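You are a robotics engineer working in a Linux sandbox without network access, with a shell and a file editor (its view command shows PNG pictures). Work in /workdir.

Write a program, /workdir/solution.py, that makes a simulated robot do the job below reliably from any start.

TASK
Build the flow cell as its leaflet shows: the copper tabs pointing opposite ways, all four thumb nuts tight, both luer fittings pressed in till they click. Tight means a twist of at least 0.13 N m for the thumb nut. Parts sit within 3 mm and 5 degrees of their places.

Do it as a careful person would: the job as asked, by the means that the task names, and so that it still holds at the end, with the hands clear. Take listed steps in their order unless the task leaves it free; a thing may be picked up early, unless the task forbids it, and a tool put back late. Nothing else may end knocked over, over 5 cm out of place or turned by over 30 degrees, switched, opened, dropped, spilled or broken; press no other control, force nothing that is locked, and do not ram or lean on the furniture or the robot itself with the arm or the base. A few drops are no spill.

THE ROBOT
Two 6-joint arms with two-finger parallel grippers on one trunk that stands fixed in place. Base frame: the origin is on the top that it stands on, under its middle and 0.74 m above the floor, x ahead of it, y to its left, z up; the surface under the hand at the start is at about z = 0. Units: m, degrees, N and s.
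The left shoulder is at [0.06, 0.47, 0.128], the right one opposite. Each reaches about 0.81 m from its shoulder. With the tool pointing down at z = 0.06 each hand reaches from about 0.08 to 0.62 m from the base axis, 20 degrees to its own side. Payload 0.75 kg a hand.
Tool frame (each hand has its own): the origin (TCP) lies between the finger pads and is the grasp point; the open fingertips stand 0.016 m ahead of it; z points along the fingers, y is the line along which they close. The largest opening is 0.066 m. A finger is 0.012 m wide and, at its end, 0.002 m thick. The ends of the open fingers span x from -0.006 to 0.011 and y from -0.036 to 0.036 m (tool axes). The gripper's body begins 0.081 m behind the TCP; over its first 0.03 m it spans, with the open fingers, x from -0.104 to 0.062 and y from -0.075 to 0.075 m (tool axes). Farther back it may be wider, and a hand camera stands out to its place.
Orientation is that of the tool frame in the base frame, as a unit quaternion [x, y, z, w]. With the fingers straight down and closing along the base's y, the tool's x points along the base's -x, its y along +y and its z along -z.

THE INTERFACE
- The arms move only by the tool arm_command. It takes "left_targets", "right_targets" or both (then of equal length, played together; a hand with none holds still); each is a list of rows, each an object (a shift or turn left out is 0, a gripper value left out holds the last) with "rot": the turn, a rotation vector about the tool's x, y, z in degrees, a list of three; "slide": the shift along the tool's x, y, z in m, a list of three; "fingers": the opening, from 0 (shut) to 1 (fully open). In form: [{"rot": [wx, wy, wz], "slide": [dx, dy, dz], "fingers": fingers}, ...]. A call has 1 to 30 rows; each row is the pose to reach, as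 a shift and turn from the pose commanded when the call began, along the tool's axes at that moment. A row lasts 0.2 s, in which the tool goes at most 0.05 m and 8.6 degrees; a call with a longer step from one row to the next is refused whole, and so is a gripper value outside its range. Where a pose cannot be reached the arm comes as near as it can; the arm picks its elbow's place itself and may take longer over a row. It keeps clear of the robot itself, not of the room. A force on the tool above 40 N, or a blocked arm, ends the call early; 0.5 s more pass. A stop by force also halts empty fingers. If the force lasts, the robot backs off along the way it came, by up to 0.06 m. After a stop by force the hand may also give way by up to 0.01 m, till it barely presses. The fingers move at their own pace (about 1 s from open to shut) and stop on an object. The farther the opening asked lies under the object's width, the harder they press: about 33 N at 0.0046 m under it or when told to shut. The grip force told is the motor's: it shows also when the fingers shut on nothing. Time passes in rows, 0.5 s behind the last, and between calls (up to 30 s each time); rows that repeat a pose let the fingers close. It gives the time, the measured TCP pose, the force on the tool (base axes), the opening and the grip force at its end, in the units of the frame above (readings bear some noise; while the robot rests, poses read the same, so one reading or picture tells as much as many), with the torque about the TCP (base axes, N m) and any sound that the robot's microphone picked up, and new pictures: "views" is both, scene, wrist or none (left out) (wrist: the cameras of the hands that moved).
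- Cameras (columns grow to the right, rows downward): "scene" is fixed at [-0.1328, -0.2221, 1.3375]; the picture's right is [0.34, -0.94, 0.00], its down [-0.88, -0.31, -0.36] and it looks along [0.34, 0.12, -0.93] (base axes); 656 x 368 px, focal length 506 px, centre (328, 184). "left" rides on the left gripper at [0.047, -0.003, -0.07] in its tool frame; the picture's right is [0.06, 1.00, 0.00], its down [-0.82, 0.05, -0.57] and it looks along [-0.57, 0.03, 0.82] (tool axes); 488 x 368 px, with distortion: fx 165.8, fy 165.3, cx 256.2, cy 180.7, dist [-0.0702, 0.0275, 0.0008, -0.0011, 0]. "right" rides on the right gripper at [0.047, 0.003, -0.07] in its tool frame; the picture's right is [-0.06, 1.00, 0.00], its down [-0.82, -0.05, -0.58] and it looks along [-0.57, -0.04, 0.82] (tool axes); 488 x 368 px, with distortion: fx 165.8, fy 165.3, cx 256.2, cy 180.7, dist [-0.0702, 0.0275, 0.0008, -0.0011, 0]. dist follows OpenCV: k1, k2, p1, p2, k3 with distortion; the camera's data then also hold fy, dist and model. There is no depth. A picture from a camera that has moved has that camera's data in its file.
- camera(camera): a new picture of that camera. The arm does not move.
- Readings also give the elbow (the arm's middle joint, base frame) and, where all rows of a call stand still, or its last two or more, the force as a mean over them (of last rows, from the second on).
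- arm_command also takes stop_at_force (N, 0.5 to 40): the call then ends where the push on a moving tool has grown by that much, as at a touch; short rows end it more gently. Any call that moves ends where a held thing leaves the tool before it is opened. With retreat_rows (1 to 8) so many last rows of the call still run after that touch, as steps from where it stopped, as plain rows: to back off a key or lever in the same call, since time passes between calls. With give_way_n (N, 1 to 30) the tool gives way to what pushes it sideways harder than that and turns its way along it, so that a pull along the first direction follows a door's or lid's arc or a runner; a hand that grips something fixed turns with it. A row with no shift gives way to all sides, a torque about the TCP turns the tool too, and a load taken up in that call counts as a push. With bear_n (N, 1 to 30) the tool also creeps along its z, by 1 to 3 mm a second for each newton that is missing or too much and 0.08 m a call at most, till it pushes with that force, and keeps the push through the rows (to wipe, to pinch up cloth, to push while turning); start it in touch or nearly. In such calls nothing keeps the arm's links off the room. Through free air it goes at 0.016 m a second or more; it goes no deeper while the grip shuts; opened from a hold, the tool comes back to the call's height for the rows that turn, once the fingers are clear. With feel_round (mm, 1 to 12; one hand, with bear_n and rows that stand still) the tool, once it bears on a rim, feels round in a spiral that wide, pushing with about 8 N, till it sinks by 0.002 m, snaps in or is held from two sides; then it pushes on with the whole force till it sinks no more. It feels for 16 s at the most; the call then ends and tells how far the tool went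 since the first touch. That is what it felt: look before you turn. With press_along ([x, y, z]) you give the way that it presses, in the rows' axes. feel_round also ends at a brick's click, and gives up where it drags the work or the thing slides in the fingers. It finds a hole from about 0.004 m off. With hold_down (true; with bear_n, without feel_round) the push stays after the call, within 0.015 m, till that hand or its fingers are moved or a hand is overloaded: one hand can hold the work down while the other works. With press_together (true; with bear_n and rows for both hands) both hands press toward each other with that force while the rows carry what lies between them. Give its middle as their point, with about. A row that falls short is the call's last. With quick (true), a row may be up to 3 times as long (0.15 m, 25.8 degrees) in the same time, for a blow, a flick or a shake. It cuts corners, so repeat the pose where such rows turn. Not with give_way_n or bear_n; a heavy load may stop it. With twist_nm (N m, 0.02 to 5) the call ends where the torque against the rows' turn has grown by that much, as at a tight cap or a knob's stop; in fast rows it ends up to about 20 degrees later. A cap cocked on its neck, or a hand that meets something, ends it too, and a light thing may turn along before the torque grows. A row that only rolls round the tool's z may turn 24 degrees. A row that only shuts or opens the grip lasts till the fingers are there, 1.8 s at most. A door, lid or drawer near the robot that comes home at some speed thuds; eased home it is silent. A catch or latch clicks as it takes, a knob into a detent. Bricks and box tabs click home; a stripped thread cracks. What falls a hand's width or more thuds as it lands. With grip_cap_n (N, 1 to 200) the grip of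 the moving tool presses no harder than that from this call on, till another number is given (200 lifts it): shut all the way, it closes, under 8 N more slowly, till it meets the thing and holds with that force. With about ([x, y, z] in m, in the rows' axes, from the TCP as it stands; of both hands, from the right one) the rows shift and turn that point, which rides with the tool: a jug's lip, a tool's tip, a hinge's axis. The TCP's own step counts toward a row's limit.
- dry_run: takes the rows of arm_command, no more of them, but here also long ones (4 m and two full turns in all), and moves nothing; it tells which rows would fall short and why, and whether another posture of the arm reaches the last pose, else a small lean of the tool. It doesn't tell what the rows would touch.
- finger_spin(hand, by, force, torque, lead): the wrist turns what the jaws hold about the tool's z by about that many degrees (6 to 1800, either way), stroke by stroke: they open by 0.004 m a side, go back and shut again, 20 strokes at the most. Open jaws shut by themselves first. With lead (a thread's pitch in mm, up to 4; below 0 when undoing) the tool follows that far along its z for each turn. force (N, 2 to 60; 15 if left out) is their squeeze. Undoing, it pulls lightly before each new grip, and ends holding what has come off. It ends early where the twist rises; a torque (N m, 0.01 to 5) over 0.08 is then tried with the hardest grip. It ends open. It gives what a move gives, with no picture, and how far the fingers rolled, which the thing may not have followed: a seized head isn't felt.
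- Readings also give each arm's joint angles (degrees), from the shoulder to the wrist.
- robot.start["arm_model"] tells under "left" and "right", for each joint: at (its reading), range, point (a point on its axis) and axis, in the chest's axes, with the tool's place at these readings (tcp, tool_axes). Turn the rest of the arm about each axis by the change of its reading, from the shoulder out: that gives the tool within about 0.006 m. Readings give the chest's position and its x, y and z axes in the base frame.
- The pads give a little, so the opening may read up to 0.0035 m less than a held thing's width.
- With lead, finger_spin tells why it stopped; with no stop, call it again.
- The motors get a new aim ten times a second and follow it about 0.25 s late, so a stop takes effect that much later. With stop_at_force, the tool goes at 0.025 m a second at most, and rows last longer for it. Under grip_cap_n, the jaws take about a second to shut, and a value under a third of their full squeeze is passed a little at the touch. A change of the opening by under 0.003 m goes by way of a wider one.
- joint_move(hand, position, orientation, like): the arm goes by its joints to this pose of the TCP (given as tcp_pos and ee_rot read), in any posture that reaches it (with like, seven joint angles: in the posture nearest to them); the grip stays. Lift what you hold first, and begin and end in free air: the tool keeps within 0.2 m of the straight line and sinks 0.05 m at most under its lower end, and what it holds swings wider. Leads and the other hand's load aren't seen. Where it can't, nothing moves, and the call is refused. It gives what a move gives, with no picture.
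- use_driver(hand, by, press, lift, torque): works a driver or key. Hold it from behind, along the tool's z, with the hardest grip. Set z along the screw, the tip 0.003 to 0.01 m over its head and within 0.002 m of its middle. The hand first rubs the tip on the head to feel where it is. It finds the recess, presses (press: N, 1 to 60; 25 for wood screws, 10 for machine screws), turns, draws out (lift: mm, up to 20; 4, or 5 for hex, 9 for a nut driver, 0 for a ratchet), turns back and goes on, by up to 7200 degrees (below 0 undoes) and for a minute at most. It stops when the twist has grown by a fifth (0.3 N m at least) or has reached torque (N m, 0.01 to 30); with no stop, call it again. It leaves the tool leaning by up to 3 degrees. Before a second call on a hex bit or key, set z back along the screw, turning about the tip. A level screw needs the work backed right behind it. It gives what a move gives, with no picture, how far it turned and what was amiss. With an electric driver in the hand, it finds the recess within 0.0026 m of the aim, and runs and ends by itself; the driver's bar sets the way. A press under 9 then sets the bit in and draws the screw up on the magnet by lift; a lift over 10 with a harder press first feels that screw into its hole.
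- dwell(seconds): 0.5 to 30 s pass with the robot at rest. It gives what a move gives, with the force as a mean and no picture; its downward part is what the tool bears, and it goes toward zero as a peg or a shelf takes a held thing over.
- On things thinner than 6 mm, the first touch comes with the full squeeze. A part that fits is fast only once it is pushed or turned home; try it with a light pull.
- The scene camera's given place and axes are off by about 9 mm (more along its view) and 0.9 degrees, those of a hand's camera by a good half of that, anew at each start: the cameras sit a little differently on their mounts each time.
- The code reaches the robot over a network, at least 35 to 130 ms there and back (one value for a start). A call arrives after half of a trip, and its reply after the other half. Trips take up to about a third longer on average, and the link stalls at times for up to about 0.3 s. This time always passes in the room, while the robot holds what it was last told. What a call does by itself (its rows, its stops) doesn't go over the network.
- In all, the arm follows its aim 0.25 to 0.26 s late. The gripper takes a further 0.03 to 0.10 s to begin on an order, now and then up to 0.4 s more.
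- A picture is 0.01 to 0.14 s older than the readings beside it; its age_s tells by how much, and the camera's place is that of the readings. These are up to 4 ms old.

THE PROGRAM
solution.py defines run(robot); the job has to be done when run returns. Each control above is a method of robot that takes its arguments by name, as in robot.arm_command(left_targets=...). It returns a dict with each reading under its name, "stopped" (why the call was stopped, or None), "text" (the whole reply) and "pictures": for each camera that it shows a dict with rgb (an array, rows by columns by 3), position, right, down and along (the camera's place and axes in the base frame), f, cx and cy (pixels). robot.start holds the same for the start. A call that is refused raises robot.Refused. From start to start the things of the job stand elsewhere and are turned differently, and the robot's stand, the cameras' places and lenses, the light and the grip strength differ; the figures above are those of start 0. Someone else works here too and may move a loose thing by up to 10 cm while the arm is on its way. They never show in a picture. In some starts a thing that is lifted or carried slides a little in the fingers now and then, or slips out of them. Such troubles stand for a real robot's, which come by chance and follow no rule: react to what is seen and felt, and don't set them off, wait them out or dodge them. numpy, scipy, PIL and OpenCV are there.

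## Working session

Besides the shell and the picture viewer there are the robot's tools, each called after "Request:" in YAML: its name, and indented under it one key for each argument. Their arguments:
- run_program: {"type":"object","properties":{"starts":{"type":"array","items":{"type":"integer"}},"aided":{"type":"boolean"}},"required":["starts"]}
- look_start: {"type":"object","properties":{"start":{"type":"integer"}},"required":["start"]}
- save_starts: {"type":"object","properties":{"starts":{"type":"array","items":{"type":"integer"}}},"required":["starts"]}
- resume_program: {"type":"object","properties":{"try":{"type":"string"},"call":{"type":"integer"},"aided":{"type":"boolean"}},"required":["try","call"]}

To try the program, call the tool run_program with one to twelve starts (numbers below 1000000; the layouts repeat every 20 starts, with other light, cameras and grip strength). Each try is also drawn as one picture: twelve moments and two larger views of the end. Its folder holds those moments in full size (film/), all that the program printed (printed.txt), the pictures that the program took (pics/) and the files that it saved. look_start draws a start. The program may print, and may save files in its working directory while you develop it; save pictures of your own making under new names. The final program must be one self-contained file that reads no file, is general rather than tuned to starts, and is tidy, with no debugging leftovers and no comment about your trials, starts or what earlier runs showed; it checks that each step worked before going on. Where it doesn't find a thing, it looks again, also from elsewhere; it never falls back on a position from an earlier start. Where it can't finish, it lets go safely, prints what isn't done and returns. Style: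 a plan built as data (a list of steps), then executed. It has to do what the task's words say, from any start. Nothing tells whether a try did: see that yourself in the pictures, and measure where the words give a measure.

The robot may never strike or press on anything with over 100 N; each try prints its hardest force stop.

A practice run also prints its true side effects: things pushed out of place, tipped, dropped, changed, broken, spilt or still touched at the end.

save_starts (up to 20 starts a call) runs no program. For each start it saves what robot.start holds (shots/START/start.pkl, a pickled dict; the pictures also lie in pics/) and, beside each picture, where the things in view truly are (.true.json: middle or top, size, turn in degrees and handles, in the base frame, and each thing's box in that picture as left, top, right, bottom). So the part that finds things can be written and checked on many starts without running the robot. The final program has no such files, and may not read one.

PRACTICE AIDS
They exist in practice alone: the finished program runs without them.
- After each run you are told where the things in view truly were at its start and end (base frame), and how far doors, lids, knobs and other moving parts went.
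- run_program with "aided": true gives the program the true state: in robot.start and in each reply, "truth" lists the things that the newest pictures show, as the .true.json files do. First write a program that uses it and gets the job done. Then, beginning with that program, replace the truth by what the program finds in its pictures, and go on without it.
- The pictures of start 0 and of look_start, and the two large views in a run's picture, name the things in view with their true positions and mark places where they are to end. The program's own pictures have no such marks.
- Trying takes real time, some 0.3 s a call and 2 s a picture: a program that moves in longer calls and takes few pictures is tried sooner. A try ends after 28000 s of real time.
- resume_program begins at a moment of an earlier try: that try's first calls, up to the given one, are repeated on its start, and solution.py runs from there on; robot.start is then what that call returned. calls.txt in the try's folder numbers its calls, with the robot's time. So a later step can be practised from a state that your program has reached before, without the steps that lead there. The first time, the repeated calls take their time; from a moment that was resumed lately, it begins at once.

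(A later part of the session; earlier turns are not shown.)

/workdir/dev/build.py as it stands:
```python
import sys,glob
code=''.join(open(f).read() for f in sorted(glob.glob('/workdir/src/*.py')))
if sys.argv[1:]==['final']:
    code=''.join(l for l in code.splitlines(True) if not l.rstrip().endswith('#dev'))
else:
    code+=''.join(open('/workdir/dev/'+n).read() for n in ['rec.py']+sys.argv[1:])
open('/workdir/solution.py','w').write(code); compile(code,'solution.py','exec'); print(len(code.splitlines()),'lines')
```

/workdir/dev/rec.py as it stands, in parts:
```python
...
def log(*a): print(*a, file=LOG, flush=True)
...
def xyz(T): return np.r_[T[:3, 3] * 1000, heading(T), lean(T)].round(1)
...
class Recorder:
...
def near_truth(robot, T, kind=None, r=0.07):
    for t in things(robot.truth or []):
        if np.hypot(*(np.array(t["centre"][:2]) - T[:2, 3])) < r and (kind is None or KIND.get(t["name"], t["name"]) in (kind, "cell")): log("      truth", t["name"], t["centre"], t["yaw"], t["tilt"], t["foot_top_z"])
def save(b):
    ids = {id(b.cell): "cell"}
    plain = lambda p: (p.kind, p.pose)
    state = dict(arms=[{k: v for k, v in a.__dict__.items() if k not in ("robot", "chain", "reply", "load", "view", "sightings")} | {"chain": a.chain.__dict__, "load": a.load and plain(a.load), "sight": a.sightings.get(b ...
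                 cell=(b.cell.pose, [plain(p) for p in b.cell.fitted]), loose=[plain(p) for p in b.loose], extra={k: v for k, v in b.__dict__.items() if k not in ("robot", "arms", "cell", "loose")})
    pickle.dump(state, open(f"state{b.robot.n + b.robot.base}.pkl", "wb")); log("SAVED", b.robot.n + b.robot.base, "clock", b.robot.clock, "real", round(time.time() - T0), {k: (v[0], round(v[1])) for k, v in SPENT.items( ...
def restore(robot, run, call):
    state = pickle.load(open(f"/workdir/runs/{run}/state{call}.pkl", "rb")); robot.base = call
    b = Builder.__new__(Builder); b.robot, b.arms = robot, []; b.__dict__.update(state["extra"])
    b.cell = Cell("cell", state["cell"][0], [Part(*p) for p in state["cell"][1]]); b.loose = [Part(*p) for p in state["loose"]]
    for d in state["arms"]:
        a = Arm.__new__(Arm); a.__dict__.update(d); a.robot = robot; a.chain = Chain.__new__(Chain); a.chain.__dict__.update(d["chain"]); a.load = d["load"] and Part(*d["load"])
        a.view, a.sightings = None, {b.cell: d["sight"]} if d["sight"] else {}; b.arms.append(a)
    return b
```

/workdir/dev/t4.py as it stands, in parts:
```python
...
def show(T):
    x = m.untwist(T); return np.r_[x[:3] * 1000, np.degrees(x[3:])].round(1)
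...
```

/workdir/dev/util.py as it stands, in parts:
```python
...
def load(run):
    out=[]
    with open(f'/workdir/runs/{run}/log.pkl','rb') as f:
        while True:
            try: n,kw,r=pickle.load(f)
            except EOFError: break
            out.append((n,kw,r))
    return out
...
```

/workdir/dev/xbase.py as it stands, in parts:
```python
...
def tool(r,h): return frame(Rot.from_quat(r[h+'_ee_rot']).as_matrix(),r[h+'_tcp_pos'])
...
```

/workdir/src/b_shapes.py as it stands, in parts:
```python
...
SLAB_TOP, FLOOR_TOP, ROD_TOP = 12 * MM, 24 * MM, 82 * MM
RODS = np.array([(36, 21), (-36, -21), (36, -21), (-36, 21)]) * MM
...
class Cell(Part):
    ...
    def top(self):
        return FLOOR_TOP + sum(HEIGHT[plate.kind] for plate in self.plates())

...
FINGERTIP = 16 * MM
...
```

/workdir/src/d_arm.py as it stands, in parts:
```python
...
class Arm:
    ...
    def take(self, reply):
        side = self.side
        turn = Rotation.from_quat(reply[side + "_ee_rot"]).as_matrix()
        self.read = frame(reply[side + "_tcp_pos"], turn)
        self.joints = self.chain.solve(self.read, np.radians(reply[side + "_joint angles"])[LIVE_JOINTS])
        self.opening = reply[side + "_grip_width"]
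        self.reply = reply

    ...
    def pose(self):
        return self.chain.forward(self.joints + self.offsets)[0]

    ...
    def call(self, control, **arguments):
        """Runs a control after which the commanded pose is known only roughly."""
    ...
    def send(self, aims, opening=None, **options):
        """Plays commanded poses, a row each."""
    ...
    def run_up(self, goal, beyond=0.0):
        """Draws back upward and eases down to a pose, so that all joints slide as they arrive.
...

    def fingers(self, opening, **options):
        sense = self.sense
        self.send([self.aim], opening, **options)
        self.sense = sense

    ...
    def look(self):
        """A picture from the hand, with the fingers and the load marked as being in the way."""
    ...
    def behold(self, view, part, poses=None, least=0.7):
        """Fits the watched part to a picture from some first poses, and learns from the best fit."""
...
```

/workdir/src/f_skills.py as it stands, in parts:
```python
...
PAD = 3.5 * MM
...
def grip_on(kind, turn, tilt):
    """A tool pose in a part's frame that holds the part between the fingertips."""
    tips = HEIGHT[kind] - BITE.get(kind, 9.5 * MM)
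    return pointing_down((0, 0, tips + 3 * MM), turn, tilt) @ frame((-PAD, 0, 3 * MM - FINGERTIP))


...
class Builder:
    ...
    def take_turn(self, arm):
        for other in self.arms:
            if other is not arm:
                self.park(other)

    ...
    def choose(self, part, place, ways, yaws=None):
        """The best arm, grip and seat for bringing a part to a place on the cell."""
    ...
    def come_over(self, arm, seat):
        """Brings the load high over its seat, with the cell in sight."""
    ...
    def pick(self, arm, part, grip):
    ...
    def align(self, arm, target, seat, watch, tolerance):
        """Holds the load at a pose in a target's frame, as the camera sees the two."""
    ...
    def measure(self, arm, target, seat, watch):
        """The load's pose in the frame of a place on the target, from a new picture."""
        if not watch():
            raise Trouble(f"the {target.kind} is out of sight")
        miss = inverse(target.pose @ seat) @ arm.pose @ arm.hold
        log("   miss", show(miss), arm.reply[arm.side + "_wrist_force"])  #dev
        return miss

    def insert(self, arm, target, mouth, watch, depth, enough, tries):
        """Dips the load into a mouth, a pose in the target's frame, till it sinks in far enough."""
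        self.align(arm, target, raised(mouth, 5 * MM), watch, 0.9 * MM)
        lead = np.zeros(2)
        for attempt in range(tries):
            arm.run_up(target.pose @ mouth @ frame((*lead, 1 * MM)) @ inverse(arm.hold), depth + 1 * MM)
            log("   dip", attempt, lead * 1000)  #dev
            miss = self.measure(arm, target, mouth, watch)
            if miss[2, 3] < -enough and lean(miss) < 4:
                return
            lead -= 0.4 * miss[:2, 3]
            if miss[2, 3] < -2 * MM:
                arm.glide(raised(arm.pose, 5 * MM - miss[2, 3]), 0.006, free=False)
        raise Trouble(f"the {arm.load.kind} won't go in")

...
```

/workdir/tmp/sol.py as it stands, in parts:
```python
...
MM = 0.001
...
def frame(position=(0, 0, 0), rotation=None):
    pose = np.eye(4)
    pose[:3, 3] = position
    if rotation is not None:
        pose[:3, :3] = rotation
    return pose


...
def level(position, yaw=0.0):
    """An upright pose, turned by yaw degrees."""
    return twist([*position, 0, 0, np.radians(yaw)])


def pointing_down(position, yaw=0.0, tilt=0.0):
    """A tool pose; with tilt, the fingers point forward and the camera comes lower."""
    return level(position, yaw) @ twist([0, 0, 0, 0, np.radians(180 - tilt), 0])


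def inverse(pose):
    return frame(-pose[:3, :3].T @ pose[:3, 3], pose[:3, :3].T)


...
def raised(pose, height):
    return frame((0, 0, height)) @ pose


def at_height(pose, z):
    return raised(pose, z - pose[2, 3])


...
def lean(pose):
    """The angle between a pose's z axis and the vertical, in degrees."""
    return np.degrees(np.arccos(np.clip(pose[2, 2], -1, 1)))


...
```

Request:
resume_program:
  try: "011_start1"
  call: 150
  aided: true

```text
start 1: the program ran to its end; ended at 364 s after 78 calls; force stops 0; side effects: fc gasket is still touched; picture: runs/015_start1/film.png
truly, at the start (base frame, m): cell base middle [0.239, -0.125, 0.041], turned -89.0 degrees; copper collector middle [0.234, 0.219, 0.016], turned 70.0 degrees; graphite electrode middle [0.26, -0.275, 0.018], turned -90.0 degrees; gasket middle [0.273, 0.062, 0.016], turned -110.0 degrees; flow frame middle [0.188, 0.092, 0.019], turned -110.0 degrees; membrane plate middle [0.26, -0.4, 0.016], turned -90.0 degrees; flow frame middle [0.35, -0.275, 0.019], turned -90.0 degrees; gasket middle [0.4, 0.149, 0.016], turned -110.0 degrees; graphite electrode middle [0.357, 0.031, 0.018], turned -110.0 degrees; copper collector middle [0.35, -0.41, 0.016], turned -90.0 degrees; end plate middle [0.315, 0.179, 0.02], turned -110.0 degrees; carbon felt block middle [0.44, -0.275, 0.019], turned -90.0 degrees; thumb nut middle [0.395, -0.177, 0.008], turned 164.0 degrees; thumb nut middle [0.465, -0.164, 0.008], turned 155.0 degrees; thumb nut middle [0.319, -0.175, 0.008], turned 44.0 degrees; thumb nut middle [0.365, -0.112, 0.008], turned 125.0 degrees
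truly, at the end (base frame, m): cell base middle [0.239, -0.125, 0.041], turned -89.0 degrees; copper collector middle [0.234, 0.219, 0.016], turned 70.0 degrees; graphite electrode middle [0.239, -0.125, 0.029], turned -89.0 degrees; gasket middle [0.24, -0.125, 0.032], turned -89.0 degrees; flow frame middle [0.239, -0.126, 0.047], turned -89.0 degrees; membrane plate middle [0.239, -0.126, 0.042], turned -89.0 degrees; flow frame middle [0.24, -0.124, 0.037], turned -88.0 degrees; gasket middle [0.24, -0.124, 0.087], turned -89.0 degrees; graphite electrode middle [0.357, 0.031, 0.018], turned -110.0 degrees; copper collector middle [0.239, -0.135, 0.025], turned -88.0 degrees; end plate middle [0.315, 0.179, 0.02], turned -110.0 degrees; carbon felt block middle [0.239, -0.126, 0.046], turned -89.0 degrees; thumb nut middle [0.395, -0.177, 0.008], turned 164.0 degrees; thumb nut middle [0.465, -0.164, 0.008], turned 155.0 degrees; thumb nut middle [0.319, -0.175, 0.008], turned 44.0 degrees; thumb nut middle [0.365, -0.112, 0.008], turned 125.0 degrees
TROUBLE the gasket won't go in
```

```bash
cd /workdir; grep -E "STEP|dip|miss|truth|SAVED|TROUBLE|load|down|NOT|#.*arm_c" runs/015_start1/trace.txt | cut -c1-150
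```

```text
STEP felt right 0.15 tilt 0 call 0
   load 1.0 30 [ 0.1  0.1  0.  -0.   0.1 -0.1]
   load 1.0 30 [ 0.   0.1  0.1 -0.   0.  -0.1]
   load 1.0 30 [-0.   0.   0.1  0.  -0.   0. ]
   miss [ 0.3  0.8 -0.2 -0.1  0.3  0.3] [-1.3, 0.6, 2.4]
   dip 0 [0. 0.]
   load 1.0 30 [ 0.1 -0.   0.1  0.   0.   0. ]
   miss [ 0.2  0.1 -1.4  0.3  0.4 -0. ] [-1.0, 2.1, 8.5]
   dip 1 [-0.1 -0. ]
   load 0.83 30 [0.1 0.  0.1 0.  0.  0.1]
   miss [-0.3  0.5 -1.4  0.3  0.1  0.3] [0.3, 2.7, 11.1]
   dip 2 [ 0.1 -0.2]
   load 1.0 29 [ 0.9 -0.   0.9 -0.2  1.   0.3]
   miss [ 0.1  1.3 -0.8  0.   1.   0.2] [-0.3, 0.5, 9.8]
   dip 3 [-0.  -0.8]
   load 0.97 29 [-0.5  0.1  0.1 -0.  -0.1 -0.1]
   miss [-1.8  0.5 -0.7  0.4  0.5 -0.2] [0.8, 0.6, 11.1]
   dip 4 [ 0.7 -1. ]
   load 1.0 30 [-1.2  0.1 -1.1  0.8 -0.8 -0.2]
   miss [-0.4  0.2 -4.6  0.7 -0.7 -0.2] [0.3, 1.5, 5.5]
      truth cell base [0.239, -0.125, 0.041] -89.0 0 [0.0, 0.082]
      truth carbon felt block [0.239, -0.126, 0.046] -89.0 0 [0.043, 0.05]
SAVED 180 clock 270.2 real 62 {'arm_command': (19, 49), 'camera': (11, 11)}
STEP gasket left 0.73 tilt 28 call 30
   load 0.99 174 [ 0.5  0.1  0.1  1.8 -0.3  0.3]
   load 0.92 174 [ 0.3  0.  -0.3 -0.4  0.1 -0.2]
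   load 0.89 175 [ 0.1 -0.  -0.1  0.6 -0.1  0.3]
   NOT SEEN cell 0.51 67
   load 0.9 175 [-0.   0.   0.   0.1 -0.   0. ]
   load 0.82 174 [-0.1  0.  -0.1 -0.6  0.3 -0.1]
   load 0.9 174 [ 0.1 -0.   0.   0.5 -0.3  0. ]
   load 0.93 174 [-0.2  0.  -0.2 -0.1  0.1  0. ]
   miss [-0.1  0.1 -2.1  0.2 -0.  -0. ] [1.2, -5.1, 2.3]
   dip 0 [0. 0.]
   load 0.9 174 [ 0.1 -0.1  0.1 -0.1 -0.  -0.1]
   miss [-0.3  0.7 -4.3 -0.  -0.5  0.1] [0.0, -1.2, 2.6]
   dip 1 [ 0.1 -0.3]
   load 0.9 174 [-0.2  0.   0.1 -0.   0.6  0. ]
   miss [ 0.2  0.7 -4.6 -0.1  0.1  0. ] [0.0, -2.1, 2.3]
   dip 2 [ 0.  -0.6]
   load 0.91 174 [ 0.  -0.1 -0.   0.   0.  -0. ]
   miss [ 0.8 -0.  -2.6  0.2 -0.6 -0. ] [0.0, -1.1, 4.9]
   dip 3 [-0.3 -0.6]
   load 0.89 174 [ 0. -0.  0. -0. -0. -0.]
   miss [-0.3 -0.1 -5.   0.1 -0.7  0.1] [-0.5, -0.5, 1.9]
   dip 4 [-0.2 -0.5]
   load 0.92 174 [ 0.1 -0.  -0.1  0.  -0.2  0. ]
   miss [-0.   0.7 -4.8  0.1 -0.7  0.4] [0.9, -1.8, 2.6]
   dip 5 [-0.2 -0.8]
   load 0.9 174 [-0.1  0.   0.  -0.1  0.  -0.1]
   miss [ 0.3  0.  -4.3  0.1 -0.3  0.2] [-0.3, -1.3, 2.3]
   dip 6 [-0.3 -0.8]
   load 0.87 174 [-0.1 -0.   0.1  0.1  0.8  0.1]
   miss [ 1.6  0.  -1.9  0.3  0.3  0.2] [-0.3, -2.7, 9.4]
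   dip 7 [-0.9 -0.8]
   load 0.95 174 [-0. -0. -0.  0.  0. -0.]
   miss [-0.3 -0.1 -3.8  0.1 -0.4  0. ] [-0.3, -1.4, 2.2]
TROUBLE the gasket won't go in
SAVED 228 clock 364.1 real 152 {'arm_command': (50, 117), 'camera': (28, 26)}
```

```bash
cd /workdir; python3 - <<'E'
p='src/d_arm.py'; s=open(p).read()
s=s.replace('''    def fingers(self, opening''','''    def sink(self, height, push):
        """Goes on down till the tool is at a height or bears on something harder than push."""
        extra = 0
        while self.push < push and extra < 0.01 and self.pose[2, 3] > height + 1.5 * MM:
            way, sense = min(self.pose[2, 3] - height, 5 * MM), self.sense
            if not self.send([raised(self.aim, -way * share) for share in (0.33, 0.66, 1, 1)]):
                return
            self.sense, extra = sense, extra + way

    def fingers(self, opening''')
s=s.replace('''        self.opening = reply[side + "_grip_width"]
''','''        self.opening, self.push = reply[side + "_grip_width"], reply[side + "_wrist_force"][2]
''')
open(p,'w').write(s)
p='src/f_skills.py'; s=open(p).read()
s=s.replace('''        lead = np.zeros(2)
        for attempt in range(tries):
            arm.run_up(target.pose @ mouth @ frame((*lead, 1 * MM)) @ inverse(arm.hold), depth + 1 * MM)
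''','''        lead, idle = np.zeros(2), arm.push
        for attempt in range(tries):
            goal = target.pose @ mouth @ frame((*lead, 0)) @ inverse(arm.hold)
            arm.run_up(raised(goal, 1 * MM), depth + 1 * MM)
            arm.sink(goal[2, 3] - depth, idle + 5)
''')
open(p,'w').write(s)
E
cat > dev/e7.py <<'E'

def run(robot):
    robot = Recorder(robot)
    b = restore(robot, RUN, CALL)
    for kind in KINDS:
        try:
            (b.inlay if kind == "felt" else b.stack)(kind); save(b)
        except Trouble as t:
            log("TROUBLE", t); print("TROUBLE", t); save(b); return
RUN, CALL, KINDS = "015_start1", 180, ("gasket", "graphite", "copper", "end plate")
E
sed -i 's/        a.view, a.sightings = None/        a.push = 0; a.view, a.sightings = None/' dev/rec.py
python3 dev/build.py e7.py
```

```text
1177 lines
```

Request:
resume_program:
  try: "015_start1"
  call: 180
  aided: true

```text
start 1: the program ran to its end; ended at 456 s after 96 calls; force stops 0; side effects: none; picture: runs/016_start1/film.png
truly, at the start (base frame, m): cell base middle [0.239, -0.125, 0.041], turned -89.0 degrees; copper collector middle [0.234, 0.219, 0.016], turned 70.0 degrees; graphite electrode middle [0.26, -0.275, 0.018], turned -90.0 degrees; gasket middle [0.273, 0.062, 0.016], turned -110.0 degrees; flow frame middle [0.188, 0.092, 0.019], turned -110.0 degrees; membrane plate middle [0.26, -0.4, 0.016], turned -90.0 degrees; flow frame middle [0.35, -0.275, 0.019], turned -90.0 degrees; gasket middle [0.4, 0.149, 0.016], turned -110.0 degrees; graphite electrode middle [0.357, 0.031, 0.018], turned -110.0 degrees; copper collector middle [0.35, -0.41, 0.016], turned -90.0 degrees; end plate middle [0.315, 0.179, 0.02], turned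 -110.0 degrees; carbon felt block middle [0.44, -0.275, 0.019], turned -90.0 degrees; thumb nut middle [0.395, -0.177, 0.008], turned 164.0 degrees; thumb nut middle [0.465, -0.164, 0.008], turned 155.0 degrees; thumb nut middle [0.319, -0.175, 0.008], turned 44.0 degrees; thumb nut middle [0.365, -0.112, 0.008], turned 125.0 degrees
truly, at the end (base frame, m): cell base middle [0.239, -0.125, 0.041], turned -89.0 degrees; copper collector middle [0.24, -0.115, 0.058], turned 91.0 degrees; graphite electrode middle [0.239, -0.125, 0.029], turned -89.0 degrees; gasket middle [0.239, -0.125, 0.032], turned -89.0 degrees; flow frame middle [0.24, -0.126, 0.046], turned -89.0 degrees; membrane plate middle [0.24, -0.126, 0.042], turned -89.0 degrees; flow frame middle [0.24, -0.125, 0.037], turned -88.0 degrees; gasket middle [0.24, -0.125, 0.051], turned -89.0 degrees; graphite electrode middle [0.239, -0.125, 0.055], turned -89.0 degrees; copper collector middle [0.239, -0.135, 0.025], turned -88.0 degrees; end plate middle [0.239, -0.125, 0.064], turned -89.0 degrees; thumb nut middle [0.395, -0.177, 0.008], turned 164.0 degrees; thumb nut middle [0.465, -0.164, 0.008], turned 155.0 degrees; thumb nut middle [0.319, -0.175, 0.008], turned 44.0 degrees; thumb nut middle [0.365, -0.112, 0.008], turned 125.0 degrees; luer fitting middle [0.283, -0.506, 0.015], turned -169.0 degrees
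```

```bash
cd /workdir; grep -E "STEP|dip|miss|truth|SAVED|TROUBLE|down|NOT|#.*arm_c" runs/016_start1/trace.txt | cut -c1-150
```

```text
STEP gasket left 0.73 tilt 28 call 0
   miss [ 0.7 -0.8 -1.  -0.1  0.3 -0. ] [-0.4, -2.1, 1.9]
   dip 0 [0. 0.]
   miss [-0.4  0.5 -8.8 -0.1  0.1 -0. ] [-0.6, -2.5, 2.6]
   down [-0.2  0.4 12.  -0.1 -0.2  0.1] [-0.1, -1.2, 3.4]
      truth cell base [0.239, -0.125, 0.041] -89.0 0 [0.0, 0.082]
      truth gasket [0.239, -0.125, 0.056] -89.0 6 [0.05, 0.062]
SAVED 205 clock 317.9 real 92 {'arm_command': (17, 35), 'camera': (8, 7)}
STEP graphite right 0.48 tilt 20 call 25
   miss [-0.5 -0.3  1.4 -0.1 -0.   0.1] [1.3, -0.5, 3.1]
   dip 0 [0. 0.]
   miss [-0.1 -0.3 -8.7  0.5 -0.  -0.1] [1.0, 0.7, 3.0]
   down [-1.  -0.   9.4  0.1  0.3 -0.1] [-0.3, -1.7, 8.5]
      truth cell base [0.239, -0.125, 0.041] -89.0 0 [0.0, 0.082]
      truth graphite electrode [0.239, -0.125, 0.029] -89.0 0 [0.026, 0.031]
      truth graphite electrode [0.239, -0.125, 0.055] -89.0 0 [0.053, 0.058]
SAVED 225 clock 357.4 real 124 {'arm_command': (31, 60), 'camera': (14, 13)}
STEP copper left 0.72 tilt 28 call 45
   miss [-0.5 -1.3  2.  -0.2 -0.1 -0.1] [-0.7, -0.5, 1.5]
   miss [-0.3 -0.1  0.1 -0.1 -0.2 -0.3] [-0.7, 1.6, 0.7]
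   dip 0 [0. 0.]
   miss [-0.3 -0.6 -9.3  0.3  0.4  0.3] [-0.2, -1.5, 2.0]
   down [-0.2 -0.8 11.1  0.2  0.2  0.2] [1.0, -1.9, 1.7]
      truth cell base [0.239, -0.125, 0.041] -89.0 0 [0.0, 0.082]
      truth copper collector [0.24, -0.115, 0.058] 91.0 0 [0.057, 0.059]
      truth copper collector [0.239, -0.135, 0.025] -88.0 0 [0.024, 0.026]
SAVED 252 clock 410.7 real 170 {'arm_command': (51, 98), 'camera': (21, 19)}
STEP end plate left 0.73 tilt 28 call 72
   miss [-0.2  1.5  0.4  0.1 -0.3  0.2] [-1.1, 1.8, -2.9]
   miss [-0.1 -0.  -0.   0.1 -0.3 -0.2] [0.7, -2.1, -0.7]
   dip 0 [0. 0.]
   miss [ 0.2  0.1 -8.8 -0.1  0.   0.2] [-0.3, -2.6, -0.4]
   down [ 0.5  0.2  3.1 -0.1  0.1  0.3] [-0.7, 0.5, 0.0]
      truth cell base [0.239, -0.125, 0.041] -89.0 0 [0.0, 0.082]
      truth end plate [0.239, -0.125, 0.064] -89.0 0 [0.059, 0.069]
SAVED 276 clock 456.0 real 213 {'arm_command': (68, 134), 'camera': (28, 25)}
```

```bash
cd /workdir; python3 - <<'E'
p='src/f_skills.py'; s=open(p).read()
s=s.replace('''    return pointing_down((0, 0, tips + 3 * MM), turn, tilt) @ frame((-PAD, 0, 3 * MM - FINGERTIP))''','''    off_axis = 0 if kind == "nut" else PAD
    return pointing_down((0, 0, tips + 3 * MM), turn, tilt) @ frame((-off_axis, 0, 3 * MM - FINGERTIP))''')
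open(p,'w').write(s)
E
cat > dev/e8.py <<'E'

def run(robot):
    robot = Recorder(robot)
    b = self = restore(robot, "016_start1", 276); cell = b.cell; arm = b.arms[1]
    part = [p for p in b.loose if p.kind == "nut"][0]
    place = (*RODS[0], cell.top())
    cost, arm, grip, seat = self.choose(part, place, range(0, 360, 30))
    log("STEP", arm.side, cost, lean(grip), xyz(seat))
    self.take_turn(arm); self.pick(arm, part, grip); self.come_over(arm, seat)
    watch = lambda: arm.behold(arm.look(), cell)
    mouth = at_height(seat, ROD_TOP)
    self.align(arm, cell, raised(mouth, 5 * MM), watch, 0.7 * MM); near_truth(robot, cell.pose, "nut"); save(b)
    idle = arm.push
    goal = cell.pose @ mouth @ inverse(arm.hold)
    arm.run_up(raised(goal, 1 * MM), 7 * MM); self.measure(arm, cell, mouth, watch); near_truth(robot, cell.pose, "nut")
    arm.sink(goal[2, 3] - 0.012, idle + 5); self.measure(arm, cell, mouth, watch); near_truth(robot, cell.pose, "nut"); save(b)
    arm.load = None
    for k in range(2):
        r = arm.call("finger_spin", hand=arm.side, by=720, lead=0.8, force=15, torque=0.16); log(r["text"])
        watch(); log("tool", show(inverse(cell.pose @ mouth) @ arm.pose)); near_truth(robot, cell.pose, "nut")
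    save(b)
E
python3 dev/build.py e8.py
```

```text
1189 lines
```

Request:
resume_program:
  try: "016_start1"
  call: 276
  aided: true

```text
start 1: the program ran to its end; ended at 678 s after 23 calls; force stops 0; side effects: none; picture: runs/017_start1/film.png
truly, at the start (base frame, m): cell base middle [0.239, -0.125, 0.041], turned -89.0 degrees; copper collector middle [0.234, 0.219, 0.016], turned 70.0 degrees; graphite electrode middle [0.26, -0.275, 0.018], turned -90.0 degrees; gasket middle [0.273, 0.062, 0.016], turned -110.0 degrees; flow frame middle [0.188, 0.092, 0.019], turned -110.0 degrees; membrane plate middle [0.26, -0.4, 0.016], turned -90.0 degrees; flow frame middle [0.35, -0.275, 0.019], turned -90.0 degrees; gasket middle [0.4, 0.149, 0.016], turned -110.0 degrees; graphite electrode middle [0.357, 0.031, 0.018], turned -110.0 degrees; copper collector middle [0.35, -0.41, 0.016], turned -90.0 degrees; end plate middle [0.315, 0.179, 0.02], turned -110.0 degrees; carbon felt block middle [0.44, -0.275, 0.019], turned -90.0 degrees; thumb nut middle [0.395, -0.177, 0.008], turned 164.0 degrees; thumb nut middle [0.465, -0.164, 0.008], turned 155.0 degrees; thumb nut middle [0.319, -0.175, 0.008], turned 44.0 degrees; thumb nut middle [0.365, -0.112, 0.008], turned 125.0 degrees
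truly, at the end (base frame, m): cell base middle [0.239, -0.125, 0.041], turned -89.0 degrees; copper collector middle [0.24, -0.115, 0.058], turned 91.0 degrees; graphite electrode middle [0.239, -0.125, 0.029], turned -89.0 degrees; gasket middle [0.239, -0.125, 0.032], turned -89.0 degrees; flow frame middle [0.239, -0.125, 0.046], turned -89.0 degrees; membrane plate middle [0.239, -0.125, 0.042], turned -89.0 degrees; flow frame middle [0.24, -0.125, 0.037], turned -88.0 degrees; gasket middle [0.239, -0.126, 0.051], turned -89.0 degrees; graphite electrode middle [0.239, -0.125, 0.055], turned -89.0 degrees; copper collector middle [0.239, -0.135, 0.025], turned -88.0 degrees; end plate middle [0.239, -0.124, 0.064], turned -89.0 degrees; thumb nut middle [0.261, -0.161, 0.08], turned -80.0 degrees; thumb nut middle [0.465, -0.164, 0.008], turned 155.0 degrees; thumb nut middle [0.319, -0.175, 0.008], turned 44.0 degrees; thumb nut middle [0.365, -0.112, 0.008], turned 125.0 degrees; luer fitting middle [0.484, -0.066, 0.015], turned 59.0 degrees
```

```bash
cd /workdir; cut -c1-330 runs/017_start1/trace.txt; cd dev; python3 fits.py 017_start1 1-60 - 4 488
```

```text
STEP right 0.009830504516218495 180.0 [ 36.  21.  70. -90.   0.]
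   # 3 camera right
   learn nut 0.99 56 innov [-0.1 -0.5 -2.3  0.3 -0.2  0.2] offs [ 0.3 -0.1  0.1 -1.   0.4 -0.1] sd [0.2 0.3 1.2]
      -> [ 393.  -177.6   -0.3  164.2    0. ]
   # 5 camera right
   learn nut 0.99 56 innov [ 0.1 -0.5  0.1  0.1  0.1  0. ] offs [ 0.2 -0.1  0.2 -0.8  0.3 -0.1] sd [0.2 0.3 0.6]
      -> [ 393.  -177.    -0.3  164.2    0. ]
   settle 0 [-4.   2.3  1. ] 0.3
   settle 1 [-0.8  1.5  0.6] 0.2
   settle 2 [-0.4  0.5 -0.6] 0.3
   at grip [-0.4 -0.8  0.3 -0.1  0.3 -0.1]
   width 0.02 29.2
   # 12 camera right
   load 0.92 39 [-0.1 -0.  -0.   0.1 -0.1 -0. ]
   learn cell 0.91 72 innov [ 0.5 -0.  -0.6  0.1  0.1 -0.4] offs [ 0.2 -0.1  0.1 -0.8  0.4 -0.2] sd [0.4 0.1 0.6]
      -> [ 237.3 -124.6    0.5  -89.4    0.1]
   settle 0 [ 1.  -1.4  0.7] 0.0
   settle 1 [ 0.5 -0.4  0.3] 0.2
   # 15 camera right
   load 0.95 38 [-0.1 -0.  -0.1  0.1 -0.1 -0. ]
   learn cell 0.95 63 innov [-0.3  0.1 -0.6  0.2  0.1  0.3] offs [ 0.2 -0.1  0.1 -0.8  0.5 -0.2] sd [0.3 0.1 0.4]
      -> [ 237.2 -124.4    0.2  -89.1    0.3]
   miss [-0.5  0.8  0.7  0.2 -0.2 -0.1] [0.5, 1.1, 2.6]
      truth cell base [0.239, -0.125, 0.041] -89.0 0 [0.0, 0.082]
      truth thumb nut [0.261, -0.162, 0.095] -180.0 1 [0.087, 0.103]
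SAVED 291 clock 485.4 real 161 {'arm_command': (11, 19), 'camera': (4, 3)}
   # 17 camera right
   load 0.93 38 [-0.  -0.  -0.1  0.1 -0.   0. ]
   learn cell 0.95 34 innov [-0.  -0.1 -0.   0.   0.   0. ] offs [ 0.2 -0.1  0.1 -0.8  0.5 -0.2] sd [0.2 0.1 0.3]
      -> [ 237.1 -124.5    0.2  -89.1    0.3]
   miss [-0.4  0.  -6.  -0.2  0.  -0.1] [0.4, 2.2, 1.6]
      truth cell base [0.239, -0.125, 0.041] -89.0 0 [0.0, 0.082]
      truth thumb nut [0.261, -0.161, 0.083] -180.0 1 [0.075, 0.091]
   # 19 camera right
   load 0.9 39 [-0.  -0.  -0.1  0.1 -0.1 -0. ]
   learn cell 0.99 33 innov [ 0.1  0.  -0.1  0.   0.   0. ] offs [ 0.2 -0.1  0.1 -0.8  0.5 -0.2] sd [0.2 0.1 0.3]
      -> [ 237.1 -124.5    0.2  -89.1    0.3]
   miss [-0.4 -0.3 -7.8 -0.1 -0.1 -0.2] [-2.1, -0.1, 11.4]
      truth cell base [0.239, -0.125, 0.041] -89.0 0 [0.0, 0.082]
      truth thumb nut [0.261, -0.161, 0.082] 180.0 0 [0.074, 0.09]
SAVED 295 clock 491.0 real 176 {'arm_command': (13, 30), 'camera': (6, 6)}
   # 20 finger_spin fingers rolled: 504.0|strokes: 6
clock: 604.5
left_tcp_pos: [0.3078, 0.4268, 0.2512]
left_ee_rot: [0.189, 0.982, 0.006, 0.022]
left_wrist_force: [-0.4, 1.0, -0.7]
left_mean force: [0.03, -0.09, -0.25]
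left_torque: [0.03, 0.0, -0.03]
left_grip_width: 0.0659
left_grip_force: 0.0
left_joint angles: [10.4, -21.8, 0.0, 107.6, -0.6, 91.8, -11.5]
left_elbow: [0.0051, 0.4794, 0.4305]
right_tcp_pos: [0.2594, -0.1578, 0.0888]
right_ee_rot: [0.713, 0.701, -0.007, -0.017]
right_wrist_force: [0.2, 1.2, -0.8]
right_mean force: [0.73, 2.29, 0.45]
right_torque: [-0.02, -0.04, 0.04]
right_grip_width: 0.0658
right_grip_force: 0.2
right_joint angles: [56.3, 8.0, 0.0, 107.4, 2.3, 64.9, 146.3]
right_elbow: [0.115, -0.3883, 0.4164]
chest position: [0.0002, -0.0001, 0.1279]
chest axes: [[1.0, 0.0, 0.0], [0.0, 1.0, 0.0], [0.0, 0.0, 1.0]]
fingers rolled: 504.0
strokes: 6
   # 21 camera right
   learn cell 0.79 54 innov [-0.7 -1.7  0.4 -0.1  0.1  0.1] offs [ 0.1 -0.   0.  -0.9  0.5 -0.1] sd [0.4 0.1 0.4]
      -> [ 237.1 -124.4    0.2  -89.1    0.3]
tool [  -1.7    0.2    6.6 -124.7  127.7   -1.7]
      truth cell base [0.239, -0.125, 0.041] -89.0 0 [0.0, 0.082]
      truth thumb nut [0.261, -0.161, 0.081] 34.0 0 [0.073, 0.089]
   # 22 finger_spin fingers rolled: 414.0|strokes: 7|stopped: the twist at the wrist rose to the torque asked for
clock: 677.4
left_tcp_pos: [0.3078, 0.4268, 0.2512]
left_ee_rot: [0.19, 0.982, 0.006, 0.022]
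left_wrist_force: [-1.0, -0.6, 0.2]
left_mean force: [0.04, 0.1, -0.06]
left_torque: [0.01, 0.0, -0.01]
left_grip_width: 0.0659
left_grip_force: 0.0
left_joint angles: [10.4, -21.8, 0.0, 107.6, -0.6, 91.8, -11.5]
left_elbow: [0.0051, 0.4794, 0.4305]
right_tcp_pos: [0.2587, -0.1579, 0.088]
right_ee_rot: [-0.291, 0.956, 0.01, -0.011]
right_wrist_force: [0.7, 1.8, 0.9]
right_mean force: [0.34, 1.09, -0.3]
right_torque: [-0.06, 0.02, -0.01]
right_grip_width: 0.0658
right_grip_force: 0.1
right_joint angles: [56.6, 7.9, 0.0, 107.7, 1.9, 64.7, 21.8]
right_elbow: [0.1159, -0.385, 0.4142]
chest position: [0.0002, -0.0001, 0.1279]
chest axes: [[1.0, 0.0, 0.0], [0.0, 1.0, 0.0], [0.0, 0.0, 1.0]]
fingers rolled: 414.0
strokes: 7
stopped: the twist at the wrist rose to the torque asked for
   # 23 camera right
   learn cell 0.81 89 innov [-0.8  0.6  0.6  0.1  0.1 -0.5] offs [ 0.1 -0.   0.1 -0.9  0.5 -0.6] sd [0.1 0.1 0.3]
      -> [ 237.1 -124.4    0.2  -89.1    0.4]
tool [ -0.9   0.8   5.3 172.1  52.6   2.5]
      truth cell base [0.239, -0.125, 0.041] -89.0 0 [0.0, 0.082]
      truth thumb nut [0.261, -0.161, 0.08] -80.0 0 [0.072, 0.088]
SAVED 299 clock 677.4 real 516 {'arm_command': (13, 30), 'camera': (8, 9), 'finger_spin': (2, 337)}
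```

View /workdir/tmp/a.png

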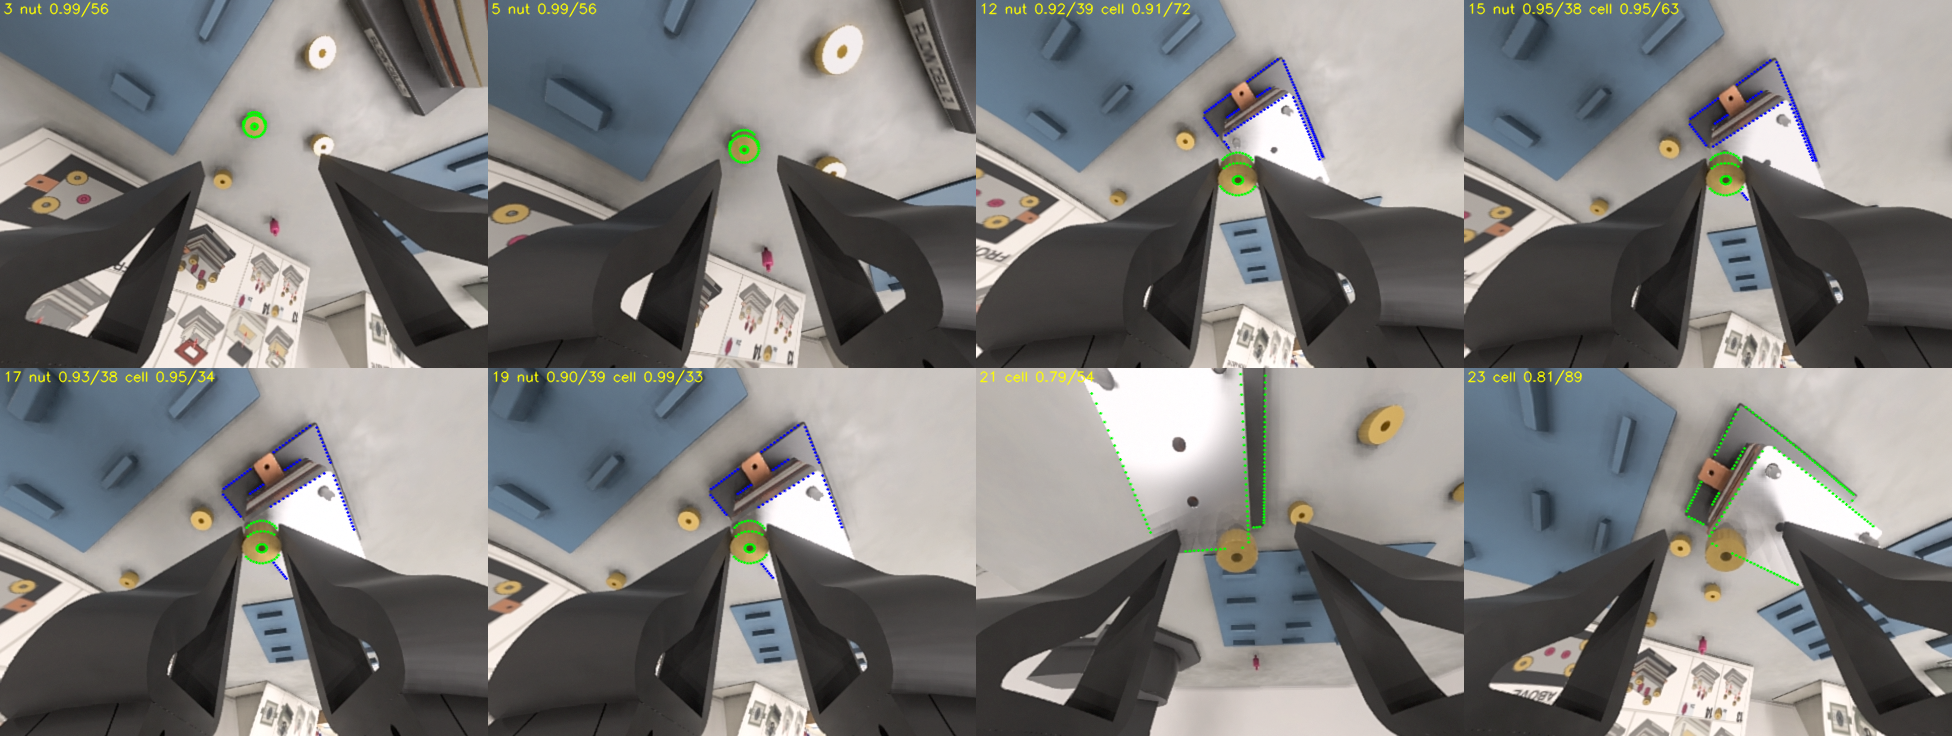

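```bash
cd /workdir; python3 - <<'E'
import pickle
s=pickle.load(open('shots/1/start.pkl','rb'))
print(s['arm_model']['right']['range'], s['arm_model']['right']['axis'][6], s['arm_model']['right']['tool_axes'])
import json
for t in json.load(open('shots/1/pics/000_scene.true.json'))['things'] if isinstance(json.load(open('shots/1/pics/000_scene.true.json')),dict) else json.load(open('shots/1/pics/000_scene.true.json')):
    if 'nut' in t['name'] or 'base' in t['name']: print(t)
E
cat > dev/e9.py <<'E'

def run(robot):
    robot = Recorder(robot)
    b = self = restore(robot, "017_start1", 295); cell = b.cell; arm = b.arms[1]
    mouth = level((*RODS[0], ROD_TOP)); arm.load = None
    arm.take(robot.start)
    watch = lambda: arm.behold(arm.look(), cell)
    def roll(by, step=24, **kw):
        n = int(np.ceil(abs(by) / step)); a = arm.aim; j0 = arm.joints[5]
        done = arm.send([a @ level((0, 0, 0), by * (i + 1) / n) for i in range(n)], **kw)
        r = arm.reply
        log("roll", by, "went", round(np.degrees(arm.joints[5] - j0), 1), "j", round(np.degrees(arm.joints[5])), "lag", round(show(inverse(arm.read) @ arm.aim)[5], 1), "T", np.array(r["right_torque"]) * 100, "F", r["right_wrist_force"], "w", r["right_grip_width"], r["right_grip_force"], "t", r["clock"], r["stopped"])
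        return done
    def rep():
        watch(); log("tool", (inverse(cell.pose @ mouth) @ arm.pose)[:3, 3] * 1000); near_truth(robot, cell.pose, "nut")
    arm.fingers(0.028); arm.send([raised(arm.aim, 0.003)] * 2); rep()
    sense = np.sign(arm.chain.axes[5] @ arm.chain.tool[:3, 2]); log("sense", sense, np.degrees(arm.chain.limits[5]))
    roll(sense * (-sense * 135 - np.degrees(arm.joints[5]))); rep()
    for k in range(11):
        arm.fingers(0, grip_cap_n=15)
        for part in range(3):
            if not roll(90, 23, twist_nm=0.2): break
        else:
            arm.fingers(0.028); rep(); arm.aim0 = arm.aim
            roll(-270); arm.send([raised(arm.aim, -0.0006)]); continue
        rep(); save(b); break
    for k in range(10):
        roll(4, 2); 
    rep(); save(b)
E
python3 dev/build.py e9.py
```

```text
[[-175.0, 175.0], [-104.0, 70.0], [0.0, 0.0], [2.0, 178.0], [-175.0, 175.0], [-105.0, 126.0], [-175.0, 175.0]] [-0.0156, -0.0115, -0.9998] [[-0.9999, -0.0032, 0.0148], [-0.0033, 0.9999, -0.0114], [-0.0148, -0.0115, -0.9998]]
{'name': 'cell base', 'centre': [0.239, -0.125, 0.041], 'size': [0.124, 0.092, 0.082], 'yaw': -89.0, 'tilt': 0, 'foot_top_z': [0.0, 0.082], 'box': [303, 162, 357, 210]}
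{'name': 'thumb nut', 'centre': [0.395, -0.177, 0.008], 'size': [0.021, 0.021, 0.016], 'yaw': 164.0, 'tilt': 0, 'foot_top_z': [0.0, 0.016], 'box': [316, 129, 323, 137]}
{'name': 'thumb nut', 'centre': [0.465, -0.164, 0.008], 'size': [0.021, 0.021, 0.016], 'yaw': 155.0, 'tilt': 0, 'foot_top_z': [0.0, 0.016], 'box': [300, 112, 308, 120]}
{'name': 'thumb nut', 'centre': [0.319, -0.175, 0.008], 'size': [0.021, 0.021, 0.016], 'yaw': 44.0, 'tilt': 0, 'foot_top_z': [0.0, 0.016], 'box': [328, 150, 335, 158]}
{'name': 'thumb nut', 'centre': [0.365, -0.112, 0.008], 'size': [0.021, 0.021, 0.016], 'yaw': 125.0, 'tilt': 0, 'foot_top_z': [0.0, 0.016], 'box': [301, 147, 308, 155]}
1197 lines
```

Request:
resume_program:
  try: "017_start1"
  call: 295
  aided: true

```text
start 1: the program ran to its end; ended at 604 s after 83 calls; force stops 0; side effects: fc nut is still touched; picture: runs/018_start1/film.png
truly, at the start (base frame, m): cell base middle [0.239, -0.125, 0.041], turned -89.0 degrees; copper collector middle [0.234, 0.219, 0.016], turned 70.0 degrees; graphite electrode middle [0.26, -0.275, 0.018], turned -90.0 degrees; gasket middle [0.273, 0.062, 0.016], turned -110.0 degrees; flow frame middle [0.188, 0.092, 0.019], turned -110.0 degrees; membrane plate middle [0.26, -0.4, 0.016], turned -90.0 degrees; flow frame middle [0.35, -0.275, 0.019], turned -90.0 degrees; gasket middle [0.4, 0.149, 0.016], turned -110.0 degrees; graphite electrode middle [0.357, 0.031, 0.018], turned -110.0 degrees; copper collector middle [0.35, -0.41, 0.016], turned -90.0 degrees; end plate middle [0.315, 0.179, 0.02], turned -110.0 degrees; carbon felt block middle [0.44, -0.275, 0.019], turned -90.0 degrees; thumb nut middle [0.395, -0.177, 0.008], turned 164.0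 degrees; thumb nut middle [0.465, -0.164, 0.008], turned 155.0 degrees; thumb nut middle [0.319, -0.175, 0.008], turned 44.0 degrees; thumb nut middle [0.365, -0.112, 0.008], turned 125.0 degrees
truly, at the end (base frame, m): cell base middle [0.242, -0.129, 0.041], turned -93.0 degrees; copper collector middle [0.244, -0.119, 0.058], turned 87.0 degrees; graphite electrode middle [0.242, -0.129, 0.028], turned -93.0 degrees; gasket middle [0.242, -0.129, 0.032], turned -93.0 degrees; flow frame middle [0.242, -0.129, 0.046], turned -94.0 degrees; membrane plate middle [0.242, -0.129, 0.042], turned -94.0 degrees; flow frame middle [0.243, -0.128, 0.037], turned -93.0 degrees; gasket middle [0.242, -0.13, 0.051], turned -93.0 degrees; graphite electrode middle [0.242, -0.129, 0.055], turned -94.0 degrees; copper collector middle [0.242, -0.139, 0.025], turned -93.0 degrees; end plate middle [0.243, -0.129, 0.064], turned -93.0 degrees; thumb nut middle [0.261, -0.166, 0.077], turned -102.0 degrees; thumb nut middle [0.465, -0.164, 0.008], turned 155.0 degrees; thumb nut middle [0.319, -0.175, 0.008], turned 44.0 degrees; thumb nut middle [0.365, -0.112, 0.008], turned 125.0 degrees; luer fitting middle [0.484, -0.066, 0.015], turned 59.0 degrees
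```

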